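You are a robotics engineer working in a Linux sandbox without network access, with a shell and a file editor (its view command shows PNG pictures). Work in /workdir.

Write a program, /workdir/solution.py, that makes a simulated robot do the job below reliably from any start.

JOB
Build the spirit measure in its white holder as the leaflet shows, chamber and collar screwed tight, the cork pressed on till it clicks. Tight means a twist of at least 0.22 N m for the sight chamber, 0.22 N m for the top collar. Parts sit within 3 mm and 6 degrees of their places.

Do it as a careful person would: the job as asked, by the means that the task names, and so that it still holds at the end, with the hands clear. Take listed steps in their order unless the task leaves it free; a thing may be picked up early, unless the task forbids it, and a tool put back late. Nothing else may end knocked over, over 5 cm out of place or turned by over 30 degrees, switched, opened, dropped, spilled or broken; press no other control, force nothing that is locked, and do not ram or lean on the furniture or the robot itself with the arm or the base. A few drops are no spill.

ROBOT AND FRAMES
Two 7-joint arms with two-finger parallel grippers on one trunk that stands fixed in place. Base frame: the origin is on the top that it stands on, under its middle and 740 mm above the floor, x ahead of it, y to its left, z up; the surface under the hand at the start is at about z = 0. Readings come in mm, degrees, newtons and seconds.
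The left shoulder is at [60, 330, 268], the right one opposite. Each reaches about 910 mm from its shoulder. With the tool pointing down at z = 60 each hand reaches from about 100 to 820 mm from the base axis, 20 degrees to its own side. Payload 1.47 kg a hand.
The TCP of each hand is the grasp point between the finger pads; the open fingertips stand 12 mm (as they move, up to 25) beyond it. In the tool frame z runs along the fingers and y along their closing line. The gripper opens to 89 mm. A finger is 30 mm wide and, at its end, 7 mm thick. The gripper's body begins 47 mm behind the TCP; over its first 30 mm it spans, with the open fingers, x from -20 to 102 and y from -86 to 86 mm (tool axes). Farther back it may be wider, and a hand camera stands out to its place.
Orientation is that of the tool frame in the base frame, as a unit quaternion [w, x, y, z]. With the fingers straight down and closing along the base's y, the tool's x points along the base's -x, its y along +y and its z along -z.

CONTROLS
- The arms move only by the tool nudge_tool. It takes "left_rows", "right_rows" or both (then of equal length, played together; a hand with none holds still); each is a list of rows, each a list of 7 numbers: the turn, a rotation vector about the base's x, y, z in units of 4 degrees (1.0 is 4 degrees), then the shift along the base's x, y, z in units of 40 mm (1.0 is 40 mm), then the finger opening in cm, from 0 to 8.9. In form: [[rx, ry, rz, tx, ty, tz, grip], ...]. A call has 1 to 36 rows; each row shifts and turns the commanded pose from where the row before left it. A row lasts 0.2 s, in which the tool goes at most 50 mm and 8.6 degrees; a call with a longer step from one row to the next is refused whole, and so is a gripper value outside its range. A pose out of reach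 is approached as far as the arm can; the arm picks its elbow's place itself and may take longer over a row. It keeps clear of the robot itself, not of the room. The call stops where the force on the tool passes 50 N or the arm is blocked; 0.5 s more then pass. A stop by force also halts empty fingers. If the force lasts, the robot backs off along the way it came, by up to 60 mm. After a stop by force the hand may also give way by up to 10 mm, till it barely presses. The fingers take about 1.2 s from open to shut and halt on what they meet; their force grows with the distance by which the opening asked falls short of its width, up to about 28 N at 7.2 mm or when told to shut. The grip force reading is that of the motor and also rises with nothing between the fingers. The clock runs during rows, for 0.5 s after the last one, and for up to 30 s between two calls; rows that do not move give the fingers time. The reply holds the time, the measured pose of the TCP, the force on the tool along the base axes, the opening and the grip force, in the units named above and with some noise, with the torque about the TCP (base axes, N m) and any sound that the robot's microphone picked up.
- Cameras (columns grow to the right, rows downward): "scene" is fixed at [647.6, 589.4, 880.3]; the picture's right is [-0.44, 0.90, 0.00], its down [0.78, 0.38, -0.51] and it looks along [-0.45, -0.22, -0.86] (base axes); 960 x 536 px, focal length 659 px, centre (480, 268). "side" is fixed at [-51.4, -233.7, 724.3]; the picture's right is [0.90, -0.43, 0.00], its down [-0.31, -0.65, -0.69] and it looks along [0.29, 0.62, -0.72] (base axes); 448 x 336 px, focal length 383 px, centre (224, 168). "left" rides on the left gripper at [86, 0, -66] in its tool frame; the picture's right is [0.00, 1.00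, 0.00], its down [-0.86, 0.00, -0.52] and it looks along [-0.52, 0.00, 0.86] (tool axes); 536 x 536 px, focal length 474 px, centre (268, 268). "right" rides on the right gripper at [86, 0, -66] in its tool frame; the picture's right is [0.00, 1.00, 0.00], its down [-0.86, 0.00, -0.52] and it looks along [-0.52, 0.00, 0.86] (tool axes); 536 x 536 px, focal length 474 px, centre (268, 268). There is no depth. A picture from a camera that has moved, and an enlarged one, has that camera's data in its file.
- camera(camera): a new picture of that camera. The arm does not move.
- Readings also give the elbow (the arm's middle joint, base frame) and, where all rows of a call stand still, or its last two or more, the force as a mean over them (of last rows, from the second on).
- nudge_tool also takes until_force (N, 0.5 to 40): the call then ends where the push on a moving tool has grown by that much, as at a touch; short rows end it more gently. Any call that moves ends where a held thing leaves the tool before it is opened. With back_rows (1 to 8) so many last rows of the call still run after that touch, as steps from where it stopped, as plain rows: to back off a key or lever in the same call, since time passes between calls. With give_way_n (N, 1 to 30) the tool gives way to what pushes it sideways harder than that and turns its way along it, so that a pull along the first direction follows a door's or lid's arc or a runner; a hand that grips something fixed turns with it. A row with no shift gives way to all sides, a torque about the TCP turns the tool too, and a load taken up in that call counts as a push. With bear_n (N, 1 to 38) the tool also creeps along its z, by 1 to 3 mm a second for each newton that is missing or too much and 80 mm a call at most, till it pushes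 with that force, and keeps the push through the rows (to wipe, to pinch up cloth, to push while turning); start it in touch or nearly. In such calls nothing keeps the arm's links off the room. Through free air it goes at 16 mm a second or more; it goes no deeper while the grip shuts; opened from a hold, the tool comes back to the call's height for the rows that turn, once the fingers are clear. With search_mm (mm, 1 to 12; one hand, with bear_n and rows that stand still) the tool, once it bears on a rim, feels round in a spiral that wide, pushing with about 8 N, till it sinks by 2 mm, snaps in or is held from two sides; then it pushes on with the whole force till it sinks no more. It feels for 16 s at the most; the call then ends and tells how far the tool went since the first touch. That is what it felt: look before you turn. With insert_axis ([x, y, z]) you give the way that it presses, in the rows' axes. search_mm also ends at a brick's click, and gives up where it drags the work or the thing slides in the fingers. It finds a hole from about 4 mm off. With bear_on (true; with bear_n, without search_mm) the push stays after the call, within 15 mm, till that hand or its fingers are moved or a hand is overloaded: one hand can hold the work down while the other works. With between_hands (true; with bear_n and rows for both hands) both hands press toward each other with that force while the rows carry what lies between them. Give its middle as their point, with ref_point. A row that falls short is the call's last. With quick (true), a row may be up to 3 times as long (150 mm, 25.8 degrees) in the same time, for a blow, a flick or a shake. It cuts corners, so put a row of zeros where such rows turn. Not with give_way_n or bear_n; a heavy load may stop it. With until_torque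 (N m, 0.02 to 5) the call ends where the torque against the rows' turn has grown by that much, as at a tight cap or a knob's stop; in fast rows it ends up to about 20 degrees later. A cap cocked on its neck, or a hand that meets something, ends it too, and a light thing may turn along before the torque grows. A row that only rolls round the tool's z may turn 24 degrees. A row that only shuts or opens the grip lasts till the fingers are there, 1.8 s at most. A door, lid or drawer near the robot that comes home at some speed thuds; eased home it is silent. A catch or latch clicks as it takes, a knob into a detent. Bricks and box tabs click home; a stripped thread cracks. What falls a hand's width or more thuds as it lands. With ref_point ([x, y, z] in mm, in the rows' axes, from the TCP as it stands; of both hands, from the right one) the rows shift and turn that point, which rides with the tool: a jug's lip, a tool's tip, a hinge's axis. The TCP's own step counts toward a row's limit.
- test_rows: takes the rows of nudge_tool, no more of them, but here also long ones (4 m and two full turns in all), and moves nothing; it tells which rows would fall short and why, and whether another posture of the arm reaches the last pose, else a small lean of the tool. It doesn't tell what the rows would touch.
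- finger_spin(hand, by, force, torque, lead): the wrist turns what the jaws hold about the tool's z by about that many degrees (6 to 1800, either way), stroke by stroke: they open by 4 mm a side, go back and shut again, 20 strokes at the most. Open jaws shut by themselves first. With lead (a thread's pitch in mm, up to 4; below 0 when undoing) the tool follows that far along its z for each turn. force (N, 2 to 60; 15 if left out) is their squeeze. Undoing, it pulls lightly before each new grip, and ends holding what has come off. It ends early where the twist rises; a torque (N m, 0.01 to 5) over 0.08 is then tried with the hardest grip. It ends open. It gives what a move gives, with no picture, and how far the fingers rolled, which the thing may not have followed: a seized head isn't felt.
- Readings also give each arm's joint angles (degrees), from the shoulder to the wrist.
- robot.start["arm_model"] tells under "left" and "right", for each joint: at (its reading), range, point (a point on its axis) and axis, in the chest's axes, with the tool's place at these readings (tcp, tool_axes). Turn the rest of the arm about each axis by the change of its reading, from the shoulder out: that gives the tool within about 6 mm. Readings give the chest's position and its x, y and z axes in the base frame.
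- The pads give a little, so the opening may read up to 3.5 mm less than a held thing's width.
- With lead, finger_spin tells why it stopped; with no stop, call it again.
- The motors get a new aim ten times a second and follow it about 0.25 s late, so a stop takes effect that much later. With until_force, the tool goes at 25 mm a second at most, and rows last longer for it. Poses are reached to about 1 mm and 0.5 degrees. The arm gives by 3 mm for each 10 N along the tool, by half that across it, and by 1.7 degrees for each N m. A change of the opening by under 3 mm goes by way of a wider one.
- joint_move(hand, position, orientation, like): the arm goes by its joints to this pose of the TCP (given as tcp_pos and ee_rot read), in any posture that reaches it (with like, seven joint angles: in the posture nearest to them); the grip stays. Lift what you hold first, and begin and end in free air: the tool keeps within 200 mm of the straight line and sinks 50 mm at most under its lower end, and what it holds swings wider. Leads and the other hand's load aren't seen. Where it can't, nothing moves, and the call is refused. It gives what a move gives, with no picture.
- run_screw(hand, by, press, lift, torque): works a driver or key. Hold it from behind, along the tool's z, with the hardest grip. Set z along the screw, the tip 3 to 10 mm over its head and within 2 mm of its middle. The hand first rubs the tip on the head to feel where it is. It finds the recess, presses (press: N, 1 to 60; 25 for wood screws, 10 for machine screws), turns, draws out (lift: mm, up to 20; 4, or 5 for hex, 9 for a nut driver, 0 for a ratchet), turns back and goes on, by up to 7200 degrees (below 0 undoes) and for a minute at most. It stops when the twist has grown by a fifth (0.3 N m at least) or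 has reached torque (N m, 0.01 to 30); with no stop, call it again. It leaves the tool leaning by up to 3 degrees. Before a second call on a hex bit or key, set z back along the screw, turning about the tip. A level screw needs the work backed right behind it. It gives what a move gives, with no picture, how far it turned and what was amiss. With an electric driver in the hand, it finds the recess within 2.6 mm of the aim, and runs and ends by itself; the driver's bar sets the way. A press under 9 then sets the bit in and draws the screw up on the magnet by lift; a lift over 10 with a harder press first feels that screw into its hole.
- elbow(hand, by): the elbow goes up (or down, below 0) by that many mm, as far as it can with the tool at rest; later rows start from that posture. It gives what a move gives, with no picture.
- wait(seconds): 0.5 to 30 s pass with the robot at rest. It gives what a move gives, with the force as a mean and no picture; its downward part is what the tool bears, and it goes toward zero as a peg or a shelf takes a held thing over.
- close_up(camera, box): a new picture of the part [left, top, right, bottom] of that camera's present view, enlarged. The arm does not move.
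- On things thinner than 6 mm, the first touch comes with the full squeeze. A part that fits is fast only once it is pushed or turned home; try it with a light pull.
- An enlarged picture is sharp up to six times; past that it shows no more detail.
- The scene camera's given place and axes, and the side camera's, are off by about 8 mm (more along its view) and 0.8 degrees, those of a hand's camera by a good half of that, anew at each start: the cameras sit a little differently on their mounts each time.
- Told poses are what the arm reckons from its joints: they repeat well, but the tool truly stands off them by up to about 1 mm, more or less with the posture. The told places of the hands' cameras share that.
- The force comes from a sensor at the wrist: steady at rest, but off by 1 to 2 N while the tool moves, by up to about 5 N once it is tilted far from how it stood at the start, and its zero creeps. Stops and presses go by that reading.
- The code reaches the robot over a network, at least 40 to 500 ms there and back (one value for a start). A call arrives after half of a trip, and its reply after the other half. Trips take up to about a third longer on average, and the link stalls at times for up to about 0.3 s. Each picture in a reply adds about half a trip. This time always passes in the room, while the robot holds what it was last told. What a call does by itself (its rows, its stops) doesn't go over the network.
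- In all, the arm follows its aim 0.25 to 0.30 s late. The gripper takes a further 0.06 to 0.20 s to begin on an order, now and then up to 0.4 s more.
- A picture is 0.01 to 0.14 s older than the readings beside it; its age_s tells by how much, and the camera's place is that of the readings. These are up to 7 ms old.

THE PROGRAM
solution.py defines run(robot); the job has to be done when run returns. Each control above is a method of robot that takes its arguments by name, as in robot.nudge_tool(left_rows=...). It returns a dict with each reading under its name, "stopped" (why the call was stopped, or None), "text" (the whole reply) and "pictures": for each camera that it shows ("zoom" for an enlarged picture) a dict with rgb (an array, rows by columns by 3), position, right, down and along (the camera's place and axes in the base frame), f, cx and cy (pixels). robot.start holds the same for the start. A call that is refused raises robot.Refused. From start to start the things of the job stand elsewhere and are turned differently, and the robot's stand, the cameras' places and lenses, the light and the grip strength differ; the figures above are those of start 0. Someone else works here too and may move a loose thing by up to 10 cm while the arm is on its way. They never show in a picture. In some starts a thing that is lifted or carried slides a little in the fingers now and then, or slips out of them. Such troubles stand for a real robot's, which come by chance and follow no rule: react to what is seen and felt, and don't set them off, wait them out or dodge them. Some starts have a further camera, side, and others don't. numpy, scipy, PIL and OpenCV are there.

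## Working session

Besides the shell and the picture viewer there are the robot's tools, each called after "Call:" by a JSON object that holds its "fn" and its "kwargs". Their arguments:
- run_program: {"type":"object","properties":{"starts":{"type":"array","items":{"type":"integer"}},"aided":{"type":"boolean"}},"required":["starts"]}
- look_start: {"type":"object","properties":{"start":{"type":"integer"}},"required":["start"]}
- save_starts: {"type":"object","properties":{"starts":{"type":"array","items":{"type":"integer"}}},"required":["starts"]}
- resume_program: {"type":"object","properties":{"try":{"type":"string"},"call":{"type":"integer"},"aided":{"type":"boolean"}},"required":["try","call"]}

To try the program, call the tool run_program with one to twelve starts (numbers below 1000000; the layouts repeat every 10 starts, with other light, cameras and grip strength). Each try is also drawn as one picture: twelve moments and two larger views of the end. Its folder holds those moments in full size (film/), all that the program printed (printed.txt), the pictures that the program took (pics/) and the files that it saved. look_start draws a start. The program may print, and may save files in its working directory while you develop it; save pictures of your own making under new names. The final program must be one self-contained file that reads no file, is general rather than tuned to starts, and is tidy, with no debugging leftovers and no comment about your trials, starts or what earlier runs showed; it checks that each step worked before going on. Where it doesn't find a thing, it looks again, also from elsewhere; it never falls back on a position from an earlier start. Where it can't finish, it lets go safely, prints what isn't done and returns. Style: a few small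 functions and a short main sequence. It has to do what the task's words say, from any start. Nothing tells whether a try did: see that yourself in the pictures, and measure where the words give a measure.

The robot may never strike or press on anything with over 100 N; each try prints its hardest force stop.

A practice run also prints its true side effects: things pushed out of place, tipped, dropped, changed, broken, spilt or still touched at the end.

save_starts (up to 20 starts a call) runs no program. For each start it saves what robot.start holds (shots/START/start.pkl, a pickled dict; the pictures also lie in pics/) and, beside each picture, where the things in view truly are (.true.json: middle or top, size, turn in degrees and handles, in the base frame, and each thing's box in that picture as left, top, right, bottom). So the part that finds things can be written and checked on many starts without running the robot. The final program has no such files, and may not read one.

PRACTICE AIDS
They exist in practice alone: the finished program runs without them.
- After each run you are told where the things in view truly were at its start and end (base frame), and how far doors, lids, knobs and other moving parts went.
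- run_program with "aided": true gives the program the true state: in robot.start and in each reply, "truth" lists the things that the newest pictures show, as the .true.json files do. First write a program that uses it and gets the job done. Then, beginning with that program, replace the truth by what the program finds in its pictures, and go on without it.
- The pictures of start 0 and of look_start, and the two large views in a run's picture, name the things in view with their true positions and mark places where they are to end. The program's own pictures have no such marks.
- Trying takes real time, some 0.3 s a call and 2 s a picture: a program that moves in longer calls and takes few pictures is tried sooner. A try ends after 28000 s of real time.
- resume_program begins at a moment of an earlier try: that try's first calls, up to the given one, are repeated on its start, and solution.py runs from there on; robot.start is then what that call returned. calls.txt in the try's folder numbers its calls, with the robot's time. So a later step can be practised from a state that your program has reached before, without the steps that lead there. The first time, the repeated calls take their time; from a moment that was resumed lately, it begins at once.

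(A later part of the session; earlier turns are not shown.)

View /tmp/a.png

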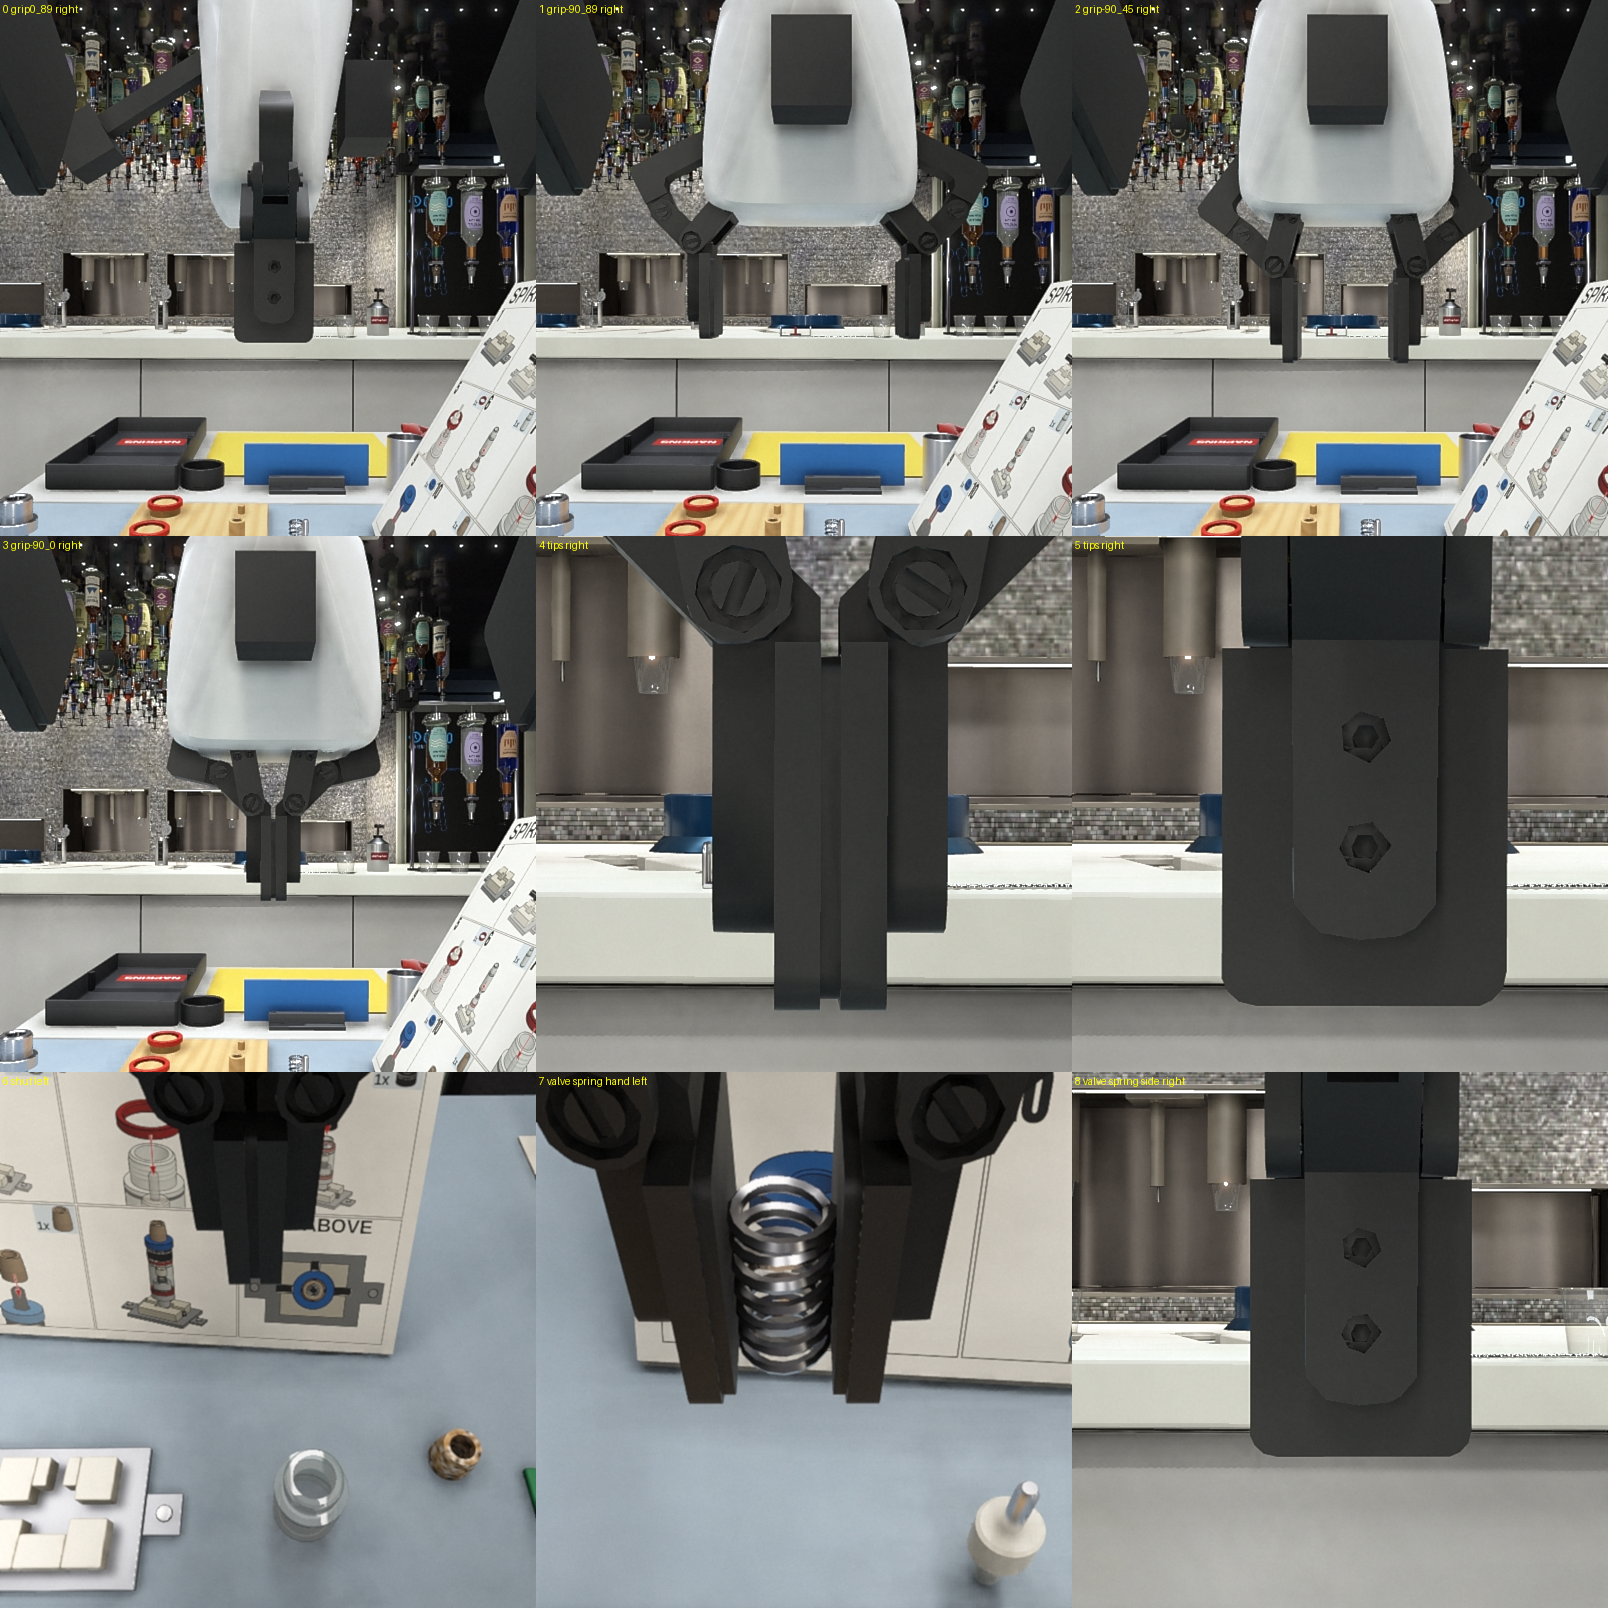

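View /tmp/b.png

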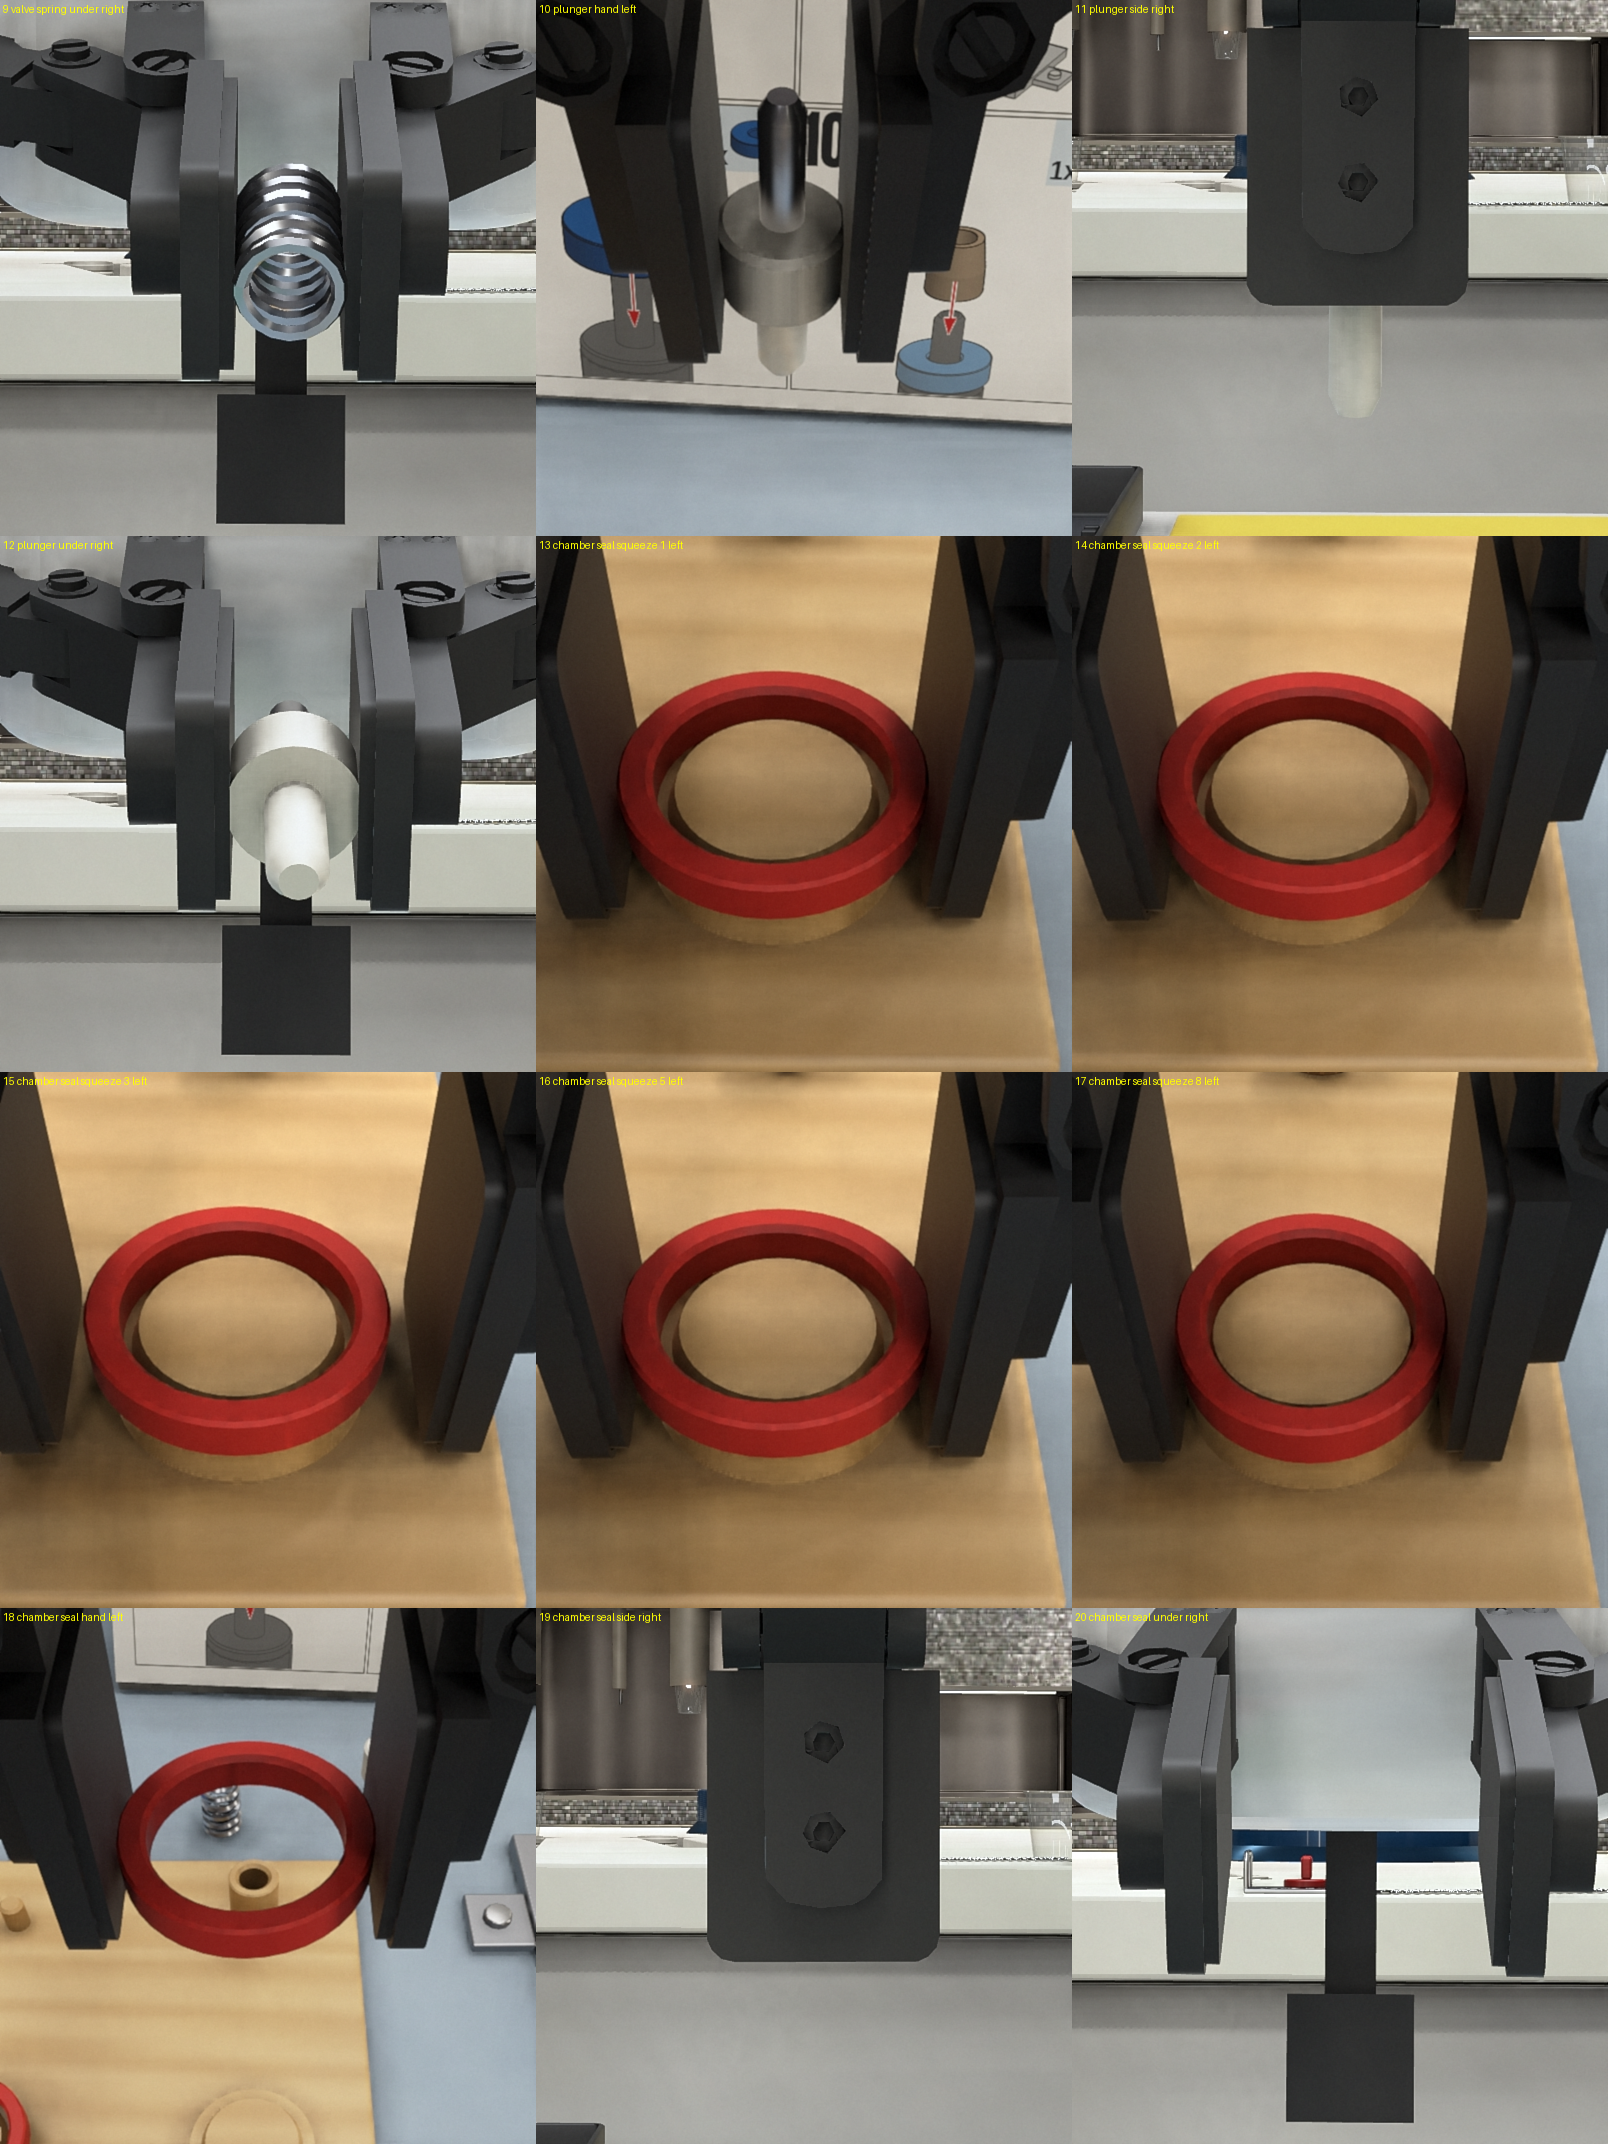

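View /tmp/c.png

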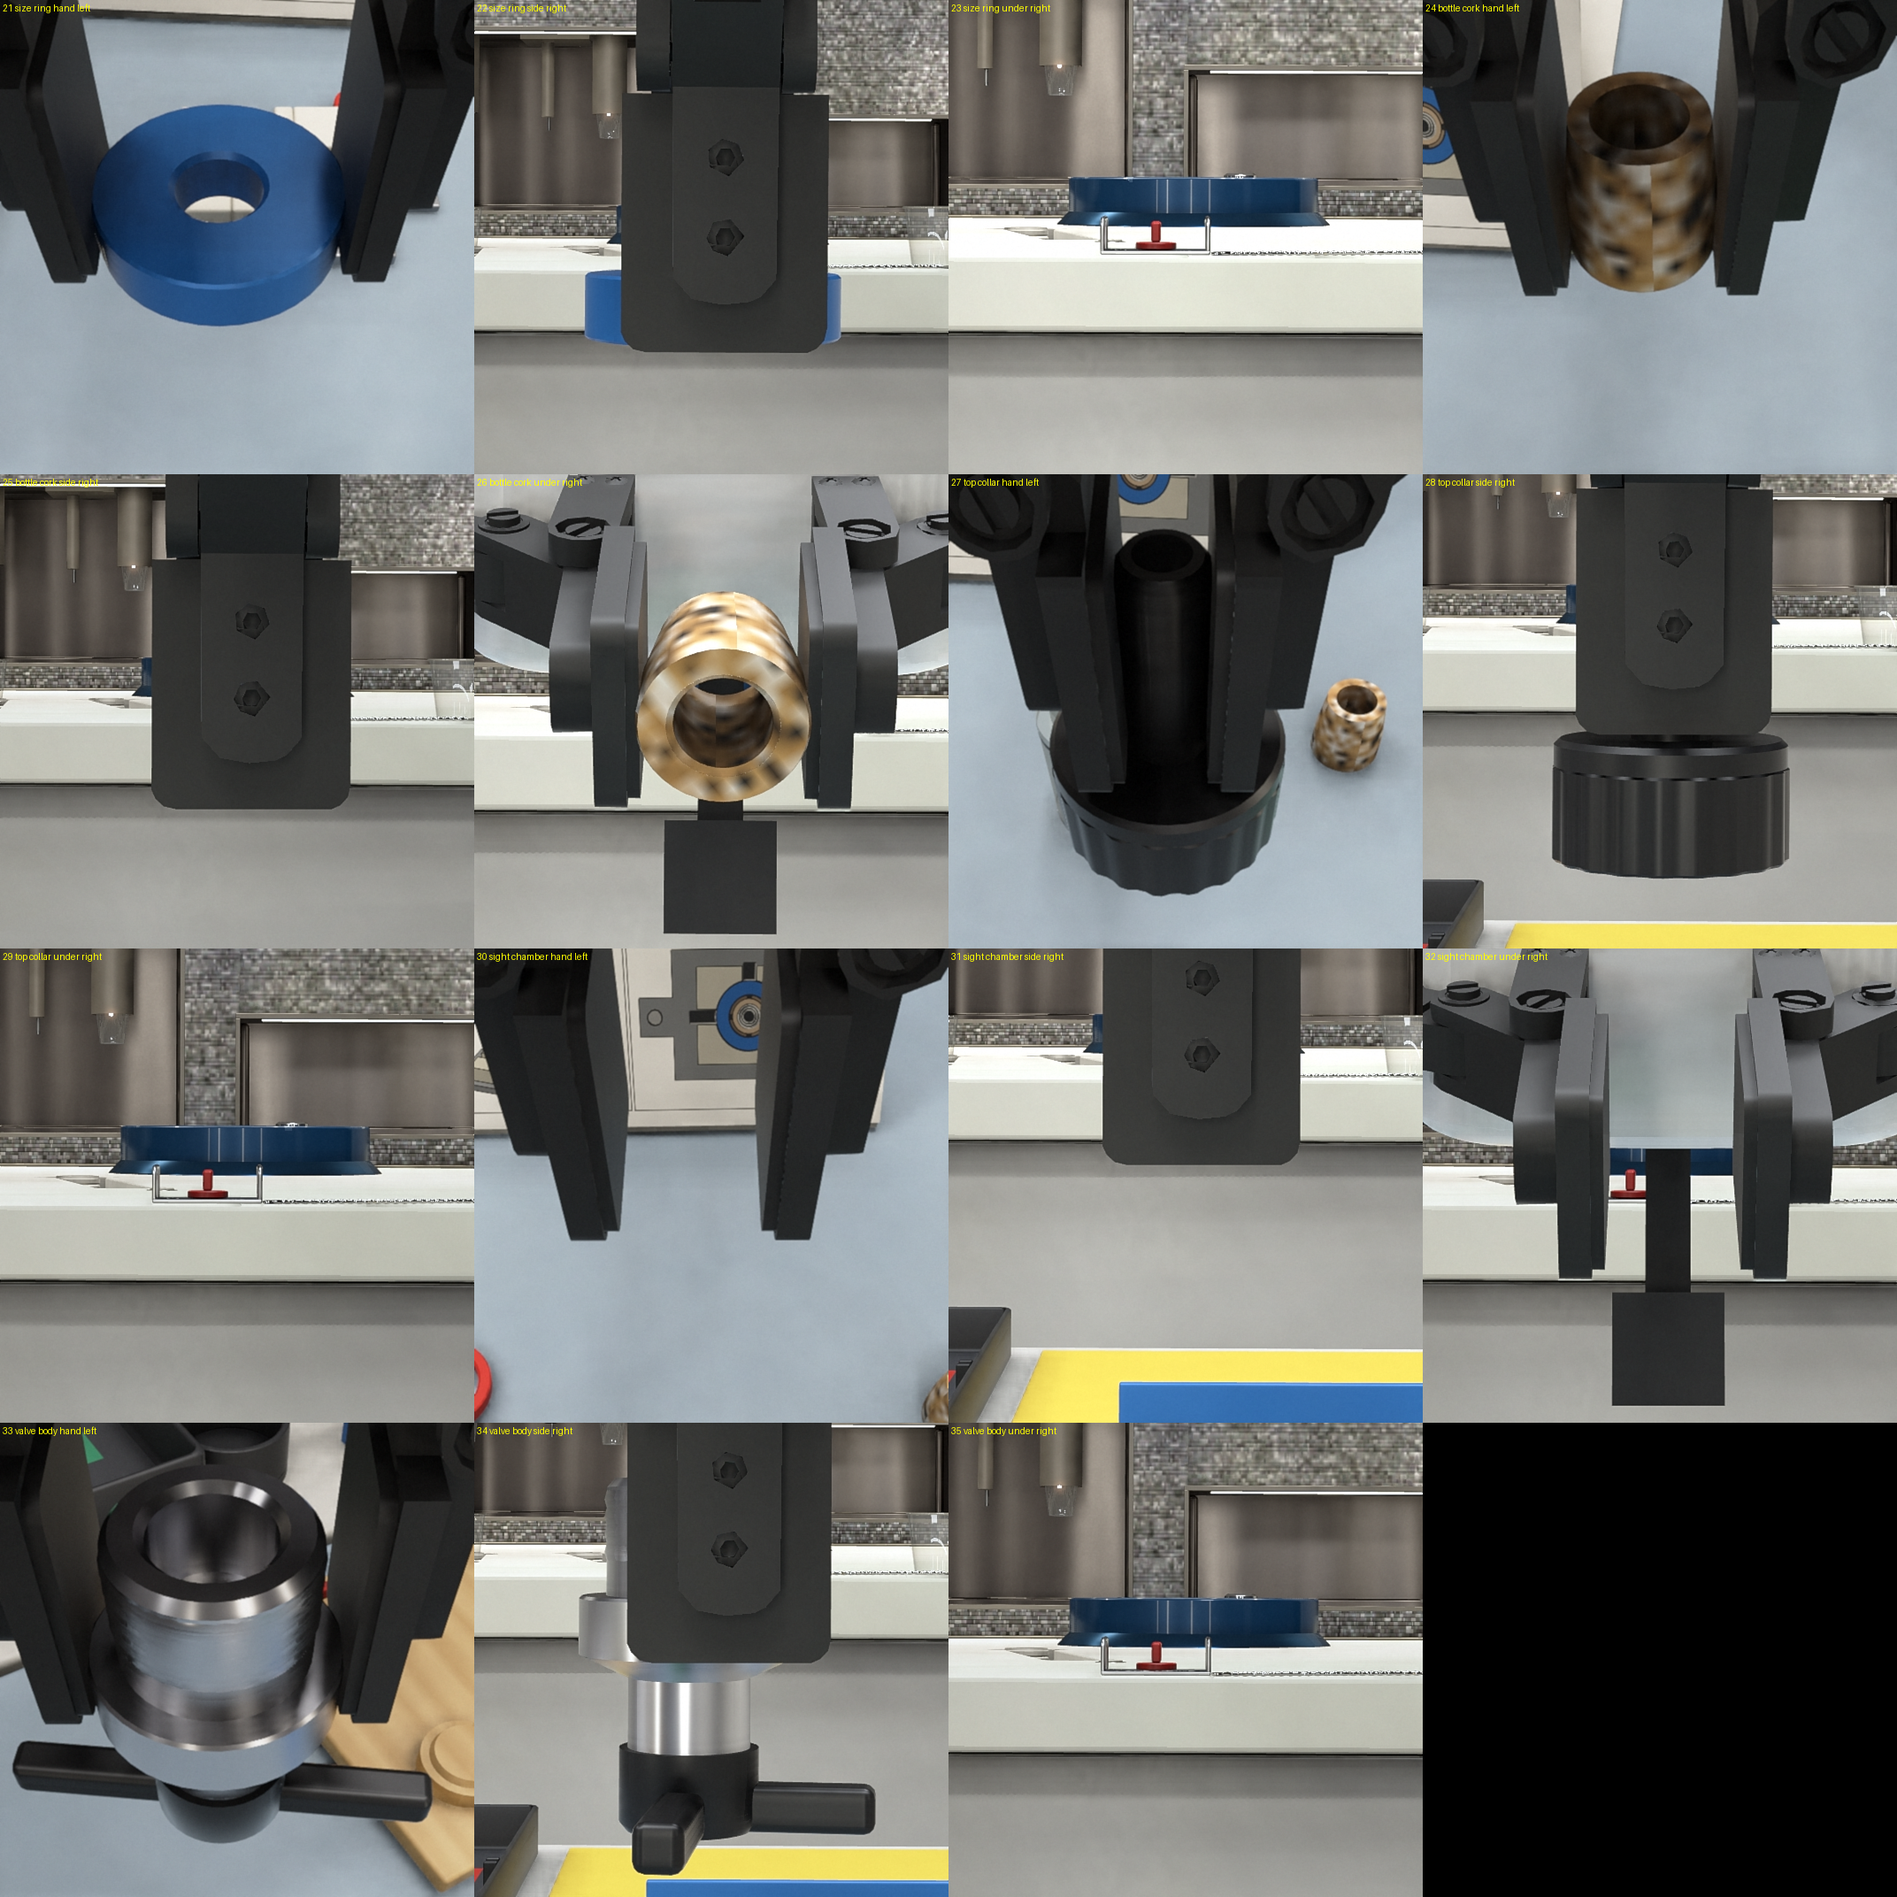

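```bash
cd /workdir; cat > dev/a_head.py <<'EOF'
import cv2
import numpy as np
from scipy import ndimage
from scipy.spatial.transform import Rotation as Rot
import pickle

UP = np.array([0., 0, 1])


def unit(v):
    return v / np.maximum(np.linalg.norm(v, axis=-1, keepdims=True), 1e-9)


def turn(axis, deg):
    """Rotation matrices about a coordinate axis (0, 1 or 2), for one angle or an array of them."""
    a = np.radians(np.asarray(deg, float))
    i, j = (axis + 1) % 3, (axis + 2) % 3
    M = np.zeros(a.shape + (3, 3))
    M[..., axis, axis] = 1
    M[..., i, i] = M[..., j, j] = np.cos(a)
    M[..., j, i], M[..., i, j] = np.sin(a), -np.sin(a)
    return M


def tool(yaw, pitch=0):
    """Tool axes, fingers down; the camera looks towards yaw, and a positive pitch lowers its side."""
    return turn(2, yaw) @ turn(1, 180 - np.asarray(pitch, float))


def tip(gap):
    """How far the fingertips stand beyond the TCP at this opening."""
    return np.sqrt(55 ** 2 - (gap / 2 - 9) ** 2) - 30

EOF
cat > dev/b_arm.py <<'EOF'
class Arm:
    """Kinematics of one arm, from the model that the robot gives."""

    def __init__(self, start, side):
        model = start['arm_model'][side]
        self.range = np.array(model['range'])
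        R, t, points, axes = np.eye(3), np.array(start['chest position'], float), [], []
        for p, a, at in zip(np.array(model['point']), unit(np.array(model['axis'])), model['at']):
            points.append(R @ p + t)
            axes.append(R @ a)
            Q = Rot.from_rotvec(-a * at, degrees=True).as_matrix()
            R, t = R @ Q, t + R @ (p - Q @ p)
        self.shoulder, self.upper, self.fore = points[1], points[3] - points[1], points[5] - points[3]
        self.hand, self.axes = R @ model['tcp'] + t - points[5], np.round(R @ np.array(model['tool_axes']).T)
        self.sign = np.round(np.sum(axes, axis=1))

    def frames(self, q):
        """Shoulder axis, elbow, wrist, TCP and tool axes for joint angles q."""
        Rs = [np.eye(3)]
        for i in range(7):
            Rs.append(Rs[-1] @ turn(2 - i % 2, q[..., i] * self.sign[i]))
        elbow = self.shoulder + Rs[3] @ self.upper
        wrist = elbow + Rs[4] @ self.fore
        return Rs[1][..., 1], elbow, wrist, wrist + Rs[6] @ self.hand, Rs[7] @ self.axes

    def postures(self, p, R):
        """Joint angles that give this tool pose, one set for each step of the last joint and each branch."""
        def lean(v):
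            return np.degrees(np.arctan2(v[..., 0], v[..., 2]))
        q7, found = np.arange(-170., 171, 4), []
        R6 = R @ self.axes.T @ turn(2, -q7)
        d = p - R6 @ self.hand - self.shoulder
        a, b, span, d = np.linalg.norm(self.upper), np.linalg.norm(self.fore), np.linalg.norm(d, axis=1), unit(d)
        with np.errstate(invalid='ignore', divide='ignore'):
            q4 = np.degrees(np.arccos((span ** 2 - a * a - b * b) / (2 * a * b))) + lean(self.upper) - lean(self.fore)
            bend = q4 - lean(self.upper + turn(1, q4) @ self.fore)
            along = np.sum(d * R6[..., 1], 1, keepdims=True)
            across = unit(R6[..., 1] - along * d)
            c = -along / np.tan(np.radians(bend))[:, None] / np.sqrt(1 - along ** 2)
            for side in (1, -1):
                e = c * across + side * np.sqrt(1 - c * c) * np.cross(d, across)
                R4 = np.stack([e, np.cross(d, e), d], -1) @ turn(1, bend)
                S, W = R4 @ turn(1, -q4), R4.transpose(0, 2, 1) @ R6
                q56 = np.degrees([np.arctan2(-W[:, 0, 1], W[:, 1, 1]), np.arctan2(-W[:, 2, 0], W[:, 2, 2])])
                for k in (1, -1):
                    q123 = np.degrees([np.arctan2(k * S[:, 1, 2], k * S[:, 0, 2]), k * np.arccos(S[:, 2, 2]),
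                                       np.arctan2(k * S[:, 2, 1], -k * S[:, 2, 0])])
                    found.append(np.vstack([q123, q4, q56, q7]).T * self.sign)
            q = np.vstack(found)
            return q[np.all((q > self.range[:, 0]) & (q < self.range[:, 1]), 1)]

    def own_gap(self, q):
        """Room to spare between the hand and the arm's own column and shoulder."""
        side, _, wrist, p, R = self.frames(q)
        spots = np.array([[0, 0, 0], [0, 55, -60], [0, -55, -60], [86, 0, -66], [0, 0, -110], [0, 0, -170], [0, 0, -247]])
        P = np.concatenate([p[:, None] + spots @ R.transpose(0, 2, 1), wrist[:, None]], 1) - self.shoulder
        column = np.linalg.norm(P * [1, 1, 0] + np.maximum(P, 0) * UP, axis=2)
        bulge = np.linalg.norm(P + 80 * side[:, None], axis=2) + 10
        return (np.minimum(column, bulge) - [100, 80, 80, 98, 130, 130, 130, 145]).min(1)

    def strain(self, q):
        """How awkward postures are: near a joint's end, the arm's own body or a straight wrist, or with a low elbow."""
        room = np.minimum(q - self.range[:, 0], self.range[:, 1] - q)
        return (4 * short(room, np.array([25, 25, 25, 15, 20, 20, 15])).sum(1) + 3 * short(self.own_gap(q), 30)
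                + 4 * short(np.abs(q[:, 5]), 20) + short(self.frames(q)[1][:, 2] - 420, 100))

    def spheres(self, q, gap):
        """Centres and radii of spheres that cover the gripper and the forearm."""
        _, elbow, wrist, p, R = self.frames(q)
        S = gripper(gap)
        links = np.stack([wrist, (2 * wrist + elbow) / 3, (wrist + 2 * elbow) / 3, elbow], 1)
        return np.concatenate([p[:, None] + S[:, :3] @ R.transpose(0, 2, 1), links], 1), np.r_[S[:, 3], 75, 60, 65, 90]


def short(have, want):
    """A cost that grows from 0 to 1 as a margin shrinks from what is wanted to nothing."""
    return np.maximum(0, 1 - have / want) ** 2


def gripper(gap):
    """Spheres (x, y, z, radius) in the tool frame that cover the gripper at this opening."""
    y, z = gap / 2, tip(gap)
    half = [(x, y + 3.5, z - d, 3.5) for x in (-11.5, -4, 4, 11.5) for d in (3.5, 11, 20, 34)]
    half += [(0, y + 6, z - 15, 7.5), (0, y + 6, z - 28, 7.5), (0, y + 11, z - 46, 13), (0, 42 + .39 * gap, -46 - .25 * gap, 13),
             (0, 24, -75, 30), (0, 15, -110, 37), (-42, 6, -90, 17), (-42, 6, -112, 17)]
    middle = [(87, 0, -80, 20), (55, 0, -105, 12), (0, 0, -150, 45), (0, 0, -200, 45), (0, 0, -247, 48)]
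    return np.vstack([half, np.multiply(half, [1, -1, 1, 1]), middle])

EOF
cat > dev/lib1.py <<'EOF'
class Room0:
    def __init__(s,x0=420,h=70): s.x0=x0; s.h=h
    def gap(s,P):
        return np.minimum(P[...,2]-s.h, np.maximum((P[...,2]-(P[...,0]-s.x0)*1.37)/1.7, P[...,2]-265))

class Hand:
    def __init__(s, robot, side, room):
        s.robot, s.side, s.room, s.arm = robot, side, room, Arm(robot.start, side)
        s.now = robot.start; s.grip = 89; s.log=[]; s.rng=np.random.default_rng(0)
    def read(s, k): return np.array(s.now[s.side + '_' + k])
    @property
    def p(s): return s.read('tcp_pos')
    @property
    def R(s): return Rot.from_quat(np.roll(s.read('ee_rot'), -1)).as_matrix()
    @property
    def q(s): return s.read('joint angles')
    def call(s, name, **k):
        s.now = getattr(s.robot, name)(**k); return s.now
    def rows(s, p, R=None, step=40, rest=0):
        d = np.asarray(p, float) - s.p
        w = Rot.from_matrix(R @ s.R.T).as_rotvec(degrees=True) if R is not None else np.zeros(3)
        n = int(np.clip(np.ceil(max(np.linalg.norm(d) / step, np.linalg.norm(w) / 8)), 1, 36-rest))
        return [[*(w / n / 4).tolist(), *(d / n / 40).tolist(), s.grip / 10]] * n + [[0]*6+[s.grip/10]]*rest
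    def glide(s, p, R=None, step=40, rest=0, **k):
        r = s.call('nudge_tool', **{s.side + '_rows': s.rows(p, R, step, rest)}, **k)
        print('glide', np.round(p, 1), 'err', np.round(s.p - p, 1), None if R is None else np.round(Rot.from_matrix(s.R @ R.T).as_rotvec(degrees=True), 2), r['stopped'], 'F', s.read('contact_force'), 'gap', s.read('finger_gap'), s.read('gripper_force'))
        return r
    def jaws(s, g, rest=0):
        s.grip = float(g)
        r = s.call('nudge_tool', **{s.side + '_rows': [[0, 0, 0, 0, 0, 0, s.grip / 10]]*(1+rest)})
        print('jaws', g, s.read('finger_gap'), s.read('gripper_force'), s.read('contact_force'), r['stopped'])
        return r
    def spare(s, q):
        P, r = s.arm.spheres(q, s.grip)
        return np.minimum((s.room.gap(P) - r).min(1), s.arm.own_gap(q) + 30)
    def route(s, goal):
        start = s.q; f = np.linspace(0, 1, 14)[:, None]
        need = min(25, s.spare(np.array([start, goal])).min() - 3)
        for spread in (0, 10, 20, 35, 50):
            via = np.clip((start + goal) / 2 + spread * s.rng.normal(size=(150 if spread else 1, 7)), s.arm.range[:, 0] + 8, s.arm.range[:, 1] - 8)
            path = np.concatenate([start + f * (via[:, None] - start), via[:, None] + f * (goal - via[:, None])], 1)
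            ok = s.spare(path.reshape(-1, 7)).reshape(len(via), -1).min(1) >= need
            if ok.any():
                via = via[ok][np.argmin(np.linalg.norm(via[ok] - (start + goal) / 2, axis=1))]
                return [via, goal] if spread else [goal]
    def travel(s, p, R, also=None):
        q = s.arm.postures(np.asarray(p, float), R)
        c = s.arm.strain(q) + np.abs(q - s.q).sum(1) / 300
        if also is not None:
            q2 = s.arm.postures(np.asarray(also, float), R)
            c = c + (s.arm.strain(q2)[None] + np.abs(q[:, None] - q2[None]).sum(2) / 60).min(1)
        for i in np.argsort(c)[:60:6]:
            way = s.route(q[i])
            if way is None: print('no route'); continue
            try:
                for g in way:
                    cur = s.q; n = int(np.ceil(np.abs(g - cur).max() / 60+1e-6))
                    for k in range(1, n + 1):
                        qk = cur + (g - cur) * k / n; pk, Rk = s.arm.frames(qk)[3:]
                        r = s.call('joint_move', hand=s.side, position=pk.tolist(), orientation=np.roll(Rot.from_matrix(Rk).as_quat(), 1).tolist(), like=qk.tolist())
                        print('jm', s.side, np.round(pk), np.round(qk), s.q, r['stopped'], 'cost', round(c[i], 1), len(way))
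                return True
            except s.robot.Refused as e:
                print('jm refused', np.round(qk), e)
        print('TRAVEL FAILED')
    def pic(s, tag=''):
        p = s.robot.camera(camera=s.side)['pictures'][s.side]; s.log.append((tag, s.side, p, s.p, float(s.read('finger_gap')))); return p
    def zoom(s, P, mm, tag=''):
        c = s.p + s.R @ [86, 0, -66]; ax = np.array([[0, 1, 0], [-.8565, 0, -.5162], [-.5162, 0, .8565]]) @ s.R.T
        v = ax @ (np.asarray(P) - c); u = 268 + 473.9 * v[:2] / v[2]; hw = min(267,473.9 * mm / 2 / v[2])
        u = np.clip(u, hw, 536 - hw)
        z = s.robot.close_up(camera=s.side, box=[int(u[0] - hw), int(u[1] - hw), int(u[0] + hw), int(u[1] + hw)])['pictures']['zoom']
        s.log.append((tag, s.side, z, s.p, float(s.read('finger_gap')))); return z
    def aim(s, P, yaw, pitch, dist, off=0):
        # put P on the optical axis at this distance
        R = tool(yaw, pitch); p = np.asarray(P) - R @ (np.array([86, 0, -66]) + dist * np.array([-.5162, 0, .8565])+off*np.array([.8565,0,.5162]))
        return s.travel(p, R)
EOF
cat > dev/e5.py <<'EOF'
def run(robot):
    room=Room0(425,60); L=Hand(robot,'left',room); Rh=Hand(robot,'right',room); Rh.log=L.log
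    T={t['name']:np.array(t['centre']) for t in robot.start['truth']}
    Rr=tool(90,59); cam=np.array([330,0,230.])
    Rh.travel(cam-Rr@[86,0,-66],Rr)
    H=np.array([295,463,15.])
    for yaw,pitch,d in ((0,0,200),(60,0,200),(-60,0,200),(-120,0,200),(0,-25,220),(-45,20,230),(-90,-30,200),(-30,-10,300)):
        L.aim(H,yaw,pitch,d); L.zoom(H,150,'holder')
    # positioning test
    P=np.array([300,450,150.]); R=tool(0); L.travel(P,R)
    for k in range(4): L.glide(P,R)
    P=P+[5,5,-30]
    for k in range(4): L.glide(P,R,rest=2)
    P=P+[.5,0,0]
    for k in range(2): L.glide(P,R,rest=2)
    P=P+[0,.3,0]
    for k in range(2): L.glide(P,R,rest=2)
    L.travel([300,380,330],tool(0,25))
    for g in (89,60,30,0):
        L.jaws(g); L.pic('fingers')
    L.jaws(89)
    for name,size,views in (('valve body',110,((90,0),(120,35),(60,-25))),('sight chamber',100,((-60,0),(-90,35),(0,-25))),('top collar',80,((-90,0),(-90,35))),('bottle cork',50,((-30,0),(-30,35))),
          ('size ring',70,((45,0),(60,35))),('plunger',70,((0,0),(60,35))),('valve spring',50,((30,0),(60,35))),('chamber seal',60,((30,0),(90,35)))):
        for yaw,pitch in views:
            L.aim(T[name],yaw,pitch,190 if pitch<30 else 260); L.zoom(T[name],size,name)
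    S=np.array([330,330,230.])
    for name,z,w in (('sight chamber',53,29),('top collar',38,14),('valve body',42,29)):
        P=np.array([*T[name][:2],z+tip(w)-(0 if name!='top collar' else 10)]); R=tool(0 if name!='valve body' else 60)
        L.jaws(w+25)
        L.travel(P+[0,0,110],R,also=P)
        L.glide(P+[0,0,30],R); L.glide(P,R,step=10); L.jaws(0)
        L.glide(P+[0,0,110],R,step=20)
        L.zoom(L.p-[0,0,P[2]/2],90,name+' hand')
        room.h=120
        L.travel(S,tool(0)); Rh.zoom(S-[0,0,P[2]/2],90,name+' side')
        L.travel(S+[0,40,0],tool(-90,65)); Rh.zoom(L.p+L.R@[0,0,P[2]-5],70,name+' under')
        L.travel(S+[0,40,0],tool(-90,88)); Rh.zoom(L.p+L.R@[0,0,P[2]-5],70,name+' under')
        L.travel(P+[0,0,110],R,also=P); room.h=60
        L.glide(P+[0,0,10],R); L.glide(P,R,step=3); L.jaws(w+20); L.glide(P+[0,0,110],R)
    pickle.dump(L.log,open('log.pkl','wb'))
EOF
cat dev/a_head.py dev/b_arm.py dev/lib1.py dev/e5.py > solution.py
```

```text
(no output)
```

Call:
{"fn": "run_program", "kwargs": {"starts": [1], "aided": true}}

```text
start 1: the program ran to its end; ended at 396 s after 251 calls; force stops 0; side effects: none; picture: runs/007_start1/film.png
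truly, at the start (base frame, mm): valve body middle [99.0, 578.0, 30.0], turned -36.0 degrees; valve spring middle [357.0, 609.0, 13.0], turned -84.0 degrees; plunger middle [362.0, 548.0, 25.0], turned 141.0 degrees; chamber seal middle [214.0, 677.0, 21.0], turned 0.0 degrees; chamber seal middle [214.0, 597.0, 21.0], turned 0.0 degrees; size ring middle [192.0, 466.0, 6.0], turned 9.0 degrees; sight chamber middle [308.0, 305.0, 34.0], turned -45.0 degrees; top collar middle [228.0, 280.0, 27.0], turned 27.0 degrees; bottle cork middle [336.0, 214.0, 13.0], turned -36.0 degrees; shaker leaflet middle [559.0, -130.0, 133.0], turned -90.0 degrees; shaker mat middle [255.0, 85.0, 3.0], turned -90.0 degrees; drying board middle [254.0, 637.0, 16.0], turned -90.0 degrees; small shaker middle [250.0, -103.0, 68.0], turned -90.0 degrees; linen organiser middle [152.0, 960.0, 18.0], turned -180.0 degrees; divider middle [380.0, 795.0, 34.0], turned 180.0 degrees; measure leaflet middle [522.0, 441.0, 133.0], turned -94.0 degrees
truly, at the end (base frame, mm): valve body middle [99.0, 578.0, 30.0], turned -36.0 degrees; valve spring middle [357.0, 609.0, 13.0], turned -84.0 degrees; plunger middle [362.0, 548.0, 25.0], turned 141.0 degrees; chamber seal middle [214.0, 677.0, 21.0], turned 0.0 degrees; chamber seal middle [214.0, 597.0, 21.0], turned 0.0 degrees; size ring middle [192.0, 466.0, 6.0], turned 9.0 degrees; sight chamber middle [308.0, 304.0, 34.0], turned -45.0 degrees; top collar middle [228.0, 280.0, 27.0], turned 27.0 degrees; bottle cork middle [336.0, 214.0, 13.0], turned -36.0 degrees; drying board middle [254.0, 637.0, 16.0], turned -90.0 degrees; shaker mat middle [255.0, 85.0, 3.0], turned -90.0 degrees; small shaker middle [248.0, -136.0, 68.0],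 turned -87.0 degrees; shaker leaflet middle [559.0, -130.0, 133.0], turned -90.0 degrees; divider middle [380.0, 795.0, 34.0], turned 180.0 degrees; divider rest middle [380.0, 795.0, 10.0], turned 180.0 degrees; linen organiser middle [152.0, 960.0, 18.0], turned -180.0 degrees
rr [-0.1  0.4  0.1] [ 0.06 -0.1  -0.25] None F [-0.3  0.2 -1.4] gap 28.8 27.6
jm left [259. 500. 203.] [  49.   39. -117.  135. -143.  -70.  -59.] [  48.9   39.3 -116.7  134.9 -142.6  -69.9  -58.8] None cost 0.4 1
jm left [330. 330. 230.] [  89.   39. -117.  130. -145.  -74.  -46.] [  88.4   39.2 -117.4  129.9 -144.3  -74.1  -46.7] None cost 0.4 1
jm left [332. 345. 255.] [  90.    2. -122.  125. -150.  -76.  -90.] [  91.4    1.1 -122.7  124.6 -150.   -76.   -90.2] None cost 0.9 1
jm left [330. 370. 230.] [  92.  -36. -127.  120. -155.  -78. -134.] [  90.7  -37.4 -124.   119.5 -156.4  -77.2 -132.3] None cost 0.9 1
jm refused [  92.  -57. -126.  117. -154.  -82. -134.] it found no way there; nothing moved
jm left [590. 432. 448.] [  89.  -18. -117.   99. -116.  -50. -103.] [  87.3  -19.3 -114.5   98.5 -117.6  -48.6 -102.3] None cost 2.1 2
jm left [637. 394. 790.] [  87.    1. -109.   78.  -75.  -22.  -74.] [  79.9    1.6 -103.5   78.3  -74.1  -22.5  -74.9] None cost 2.1 2
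jm left [559. 201. 965.] [  85.   20. -102.   57.  -35.    6.  -45.] [  84.8   19.9 -102.1   57.2  -36.7    6.2  -44.1] None cost 2.1 2
jm refused [  72.   -8. -104.   97.   -3.   50.    1.] it found no way there; nothing moved
jm left [679. 444. 669.] [ 69.  22. -92.  75. -13.  41. -30.] [ 68.9  21.7 -91.2  75.4 -14.7  40.8 -28.3] None cost 2.6 2
jm left [561. 514. 332.] [ 53.  25. -82.  94.  11.  75. -15.] [ 51.7  23.1 -79.4  93.6   8.7  74.9 -13.5] None cost 2.6 2
jm left [330. 370. 230.] [ 11.  27. -64. 131.  51. 130.  10.] [ 10.2  25.5 -63.4 130.7  50.7 129.4  11.1] None cost 2.6 2
jm left [463. 562. 235.] [ 10.   8. -68. 128.  71.  82.  14.] [  7.8   7.5 -65.9 127.9  70.7  81.7  14.9] None cost 2.7 2
jm left [383. 813. 327.] [  9. -10. -73. 125.  92.  35.  18.] [  7.6  -8.7 -71.1 125.3  92.8  35.4  17.4] None cost 2.7 2
jm refused [  8. -25. -68. 133. 117. -16.  24.] it found no way there; nothing moved
jm left [155. 849. 265.] [ -4. -24. -69. 128. 129.  -5.  14.] [ -5.9 -22.4 -66.5 129.5 124.5  -4.   20.5] None cost 3.0 2
jm left [ 99. 578. 177.] [ -3. -27. -61. 138. 153. -59.  14.] [ -2.2 -26.7 -61.3 137.6 152.5 -59.   14.3] None cost 3.0 2
glide [ 99.  578.   76.7] err [-0.1 -0.9 -0.3] [0.1  0.06 0.  ] None F [-0.6  0.1 -0.6] gap 28.8 28.2
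glide [ 99.  578.   66.7] err [-0.4  0.5  0.1] [0.1  0.06 0.1 ] None F [-0.6  0.1 -1.2] gap 28.8 27.8
jaws 49 48.8 0.1 [-0.5  0.2 -0.4] None
glide [ 99.  578.  176.7] err [-0.2  0.1  0.3] [ 0.21 -0.14  0.1 ] None F [-0.8  0.1 -0.8] gap 48.8 0.0
```

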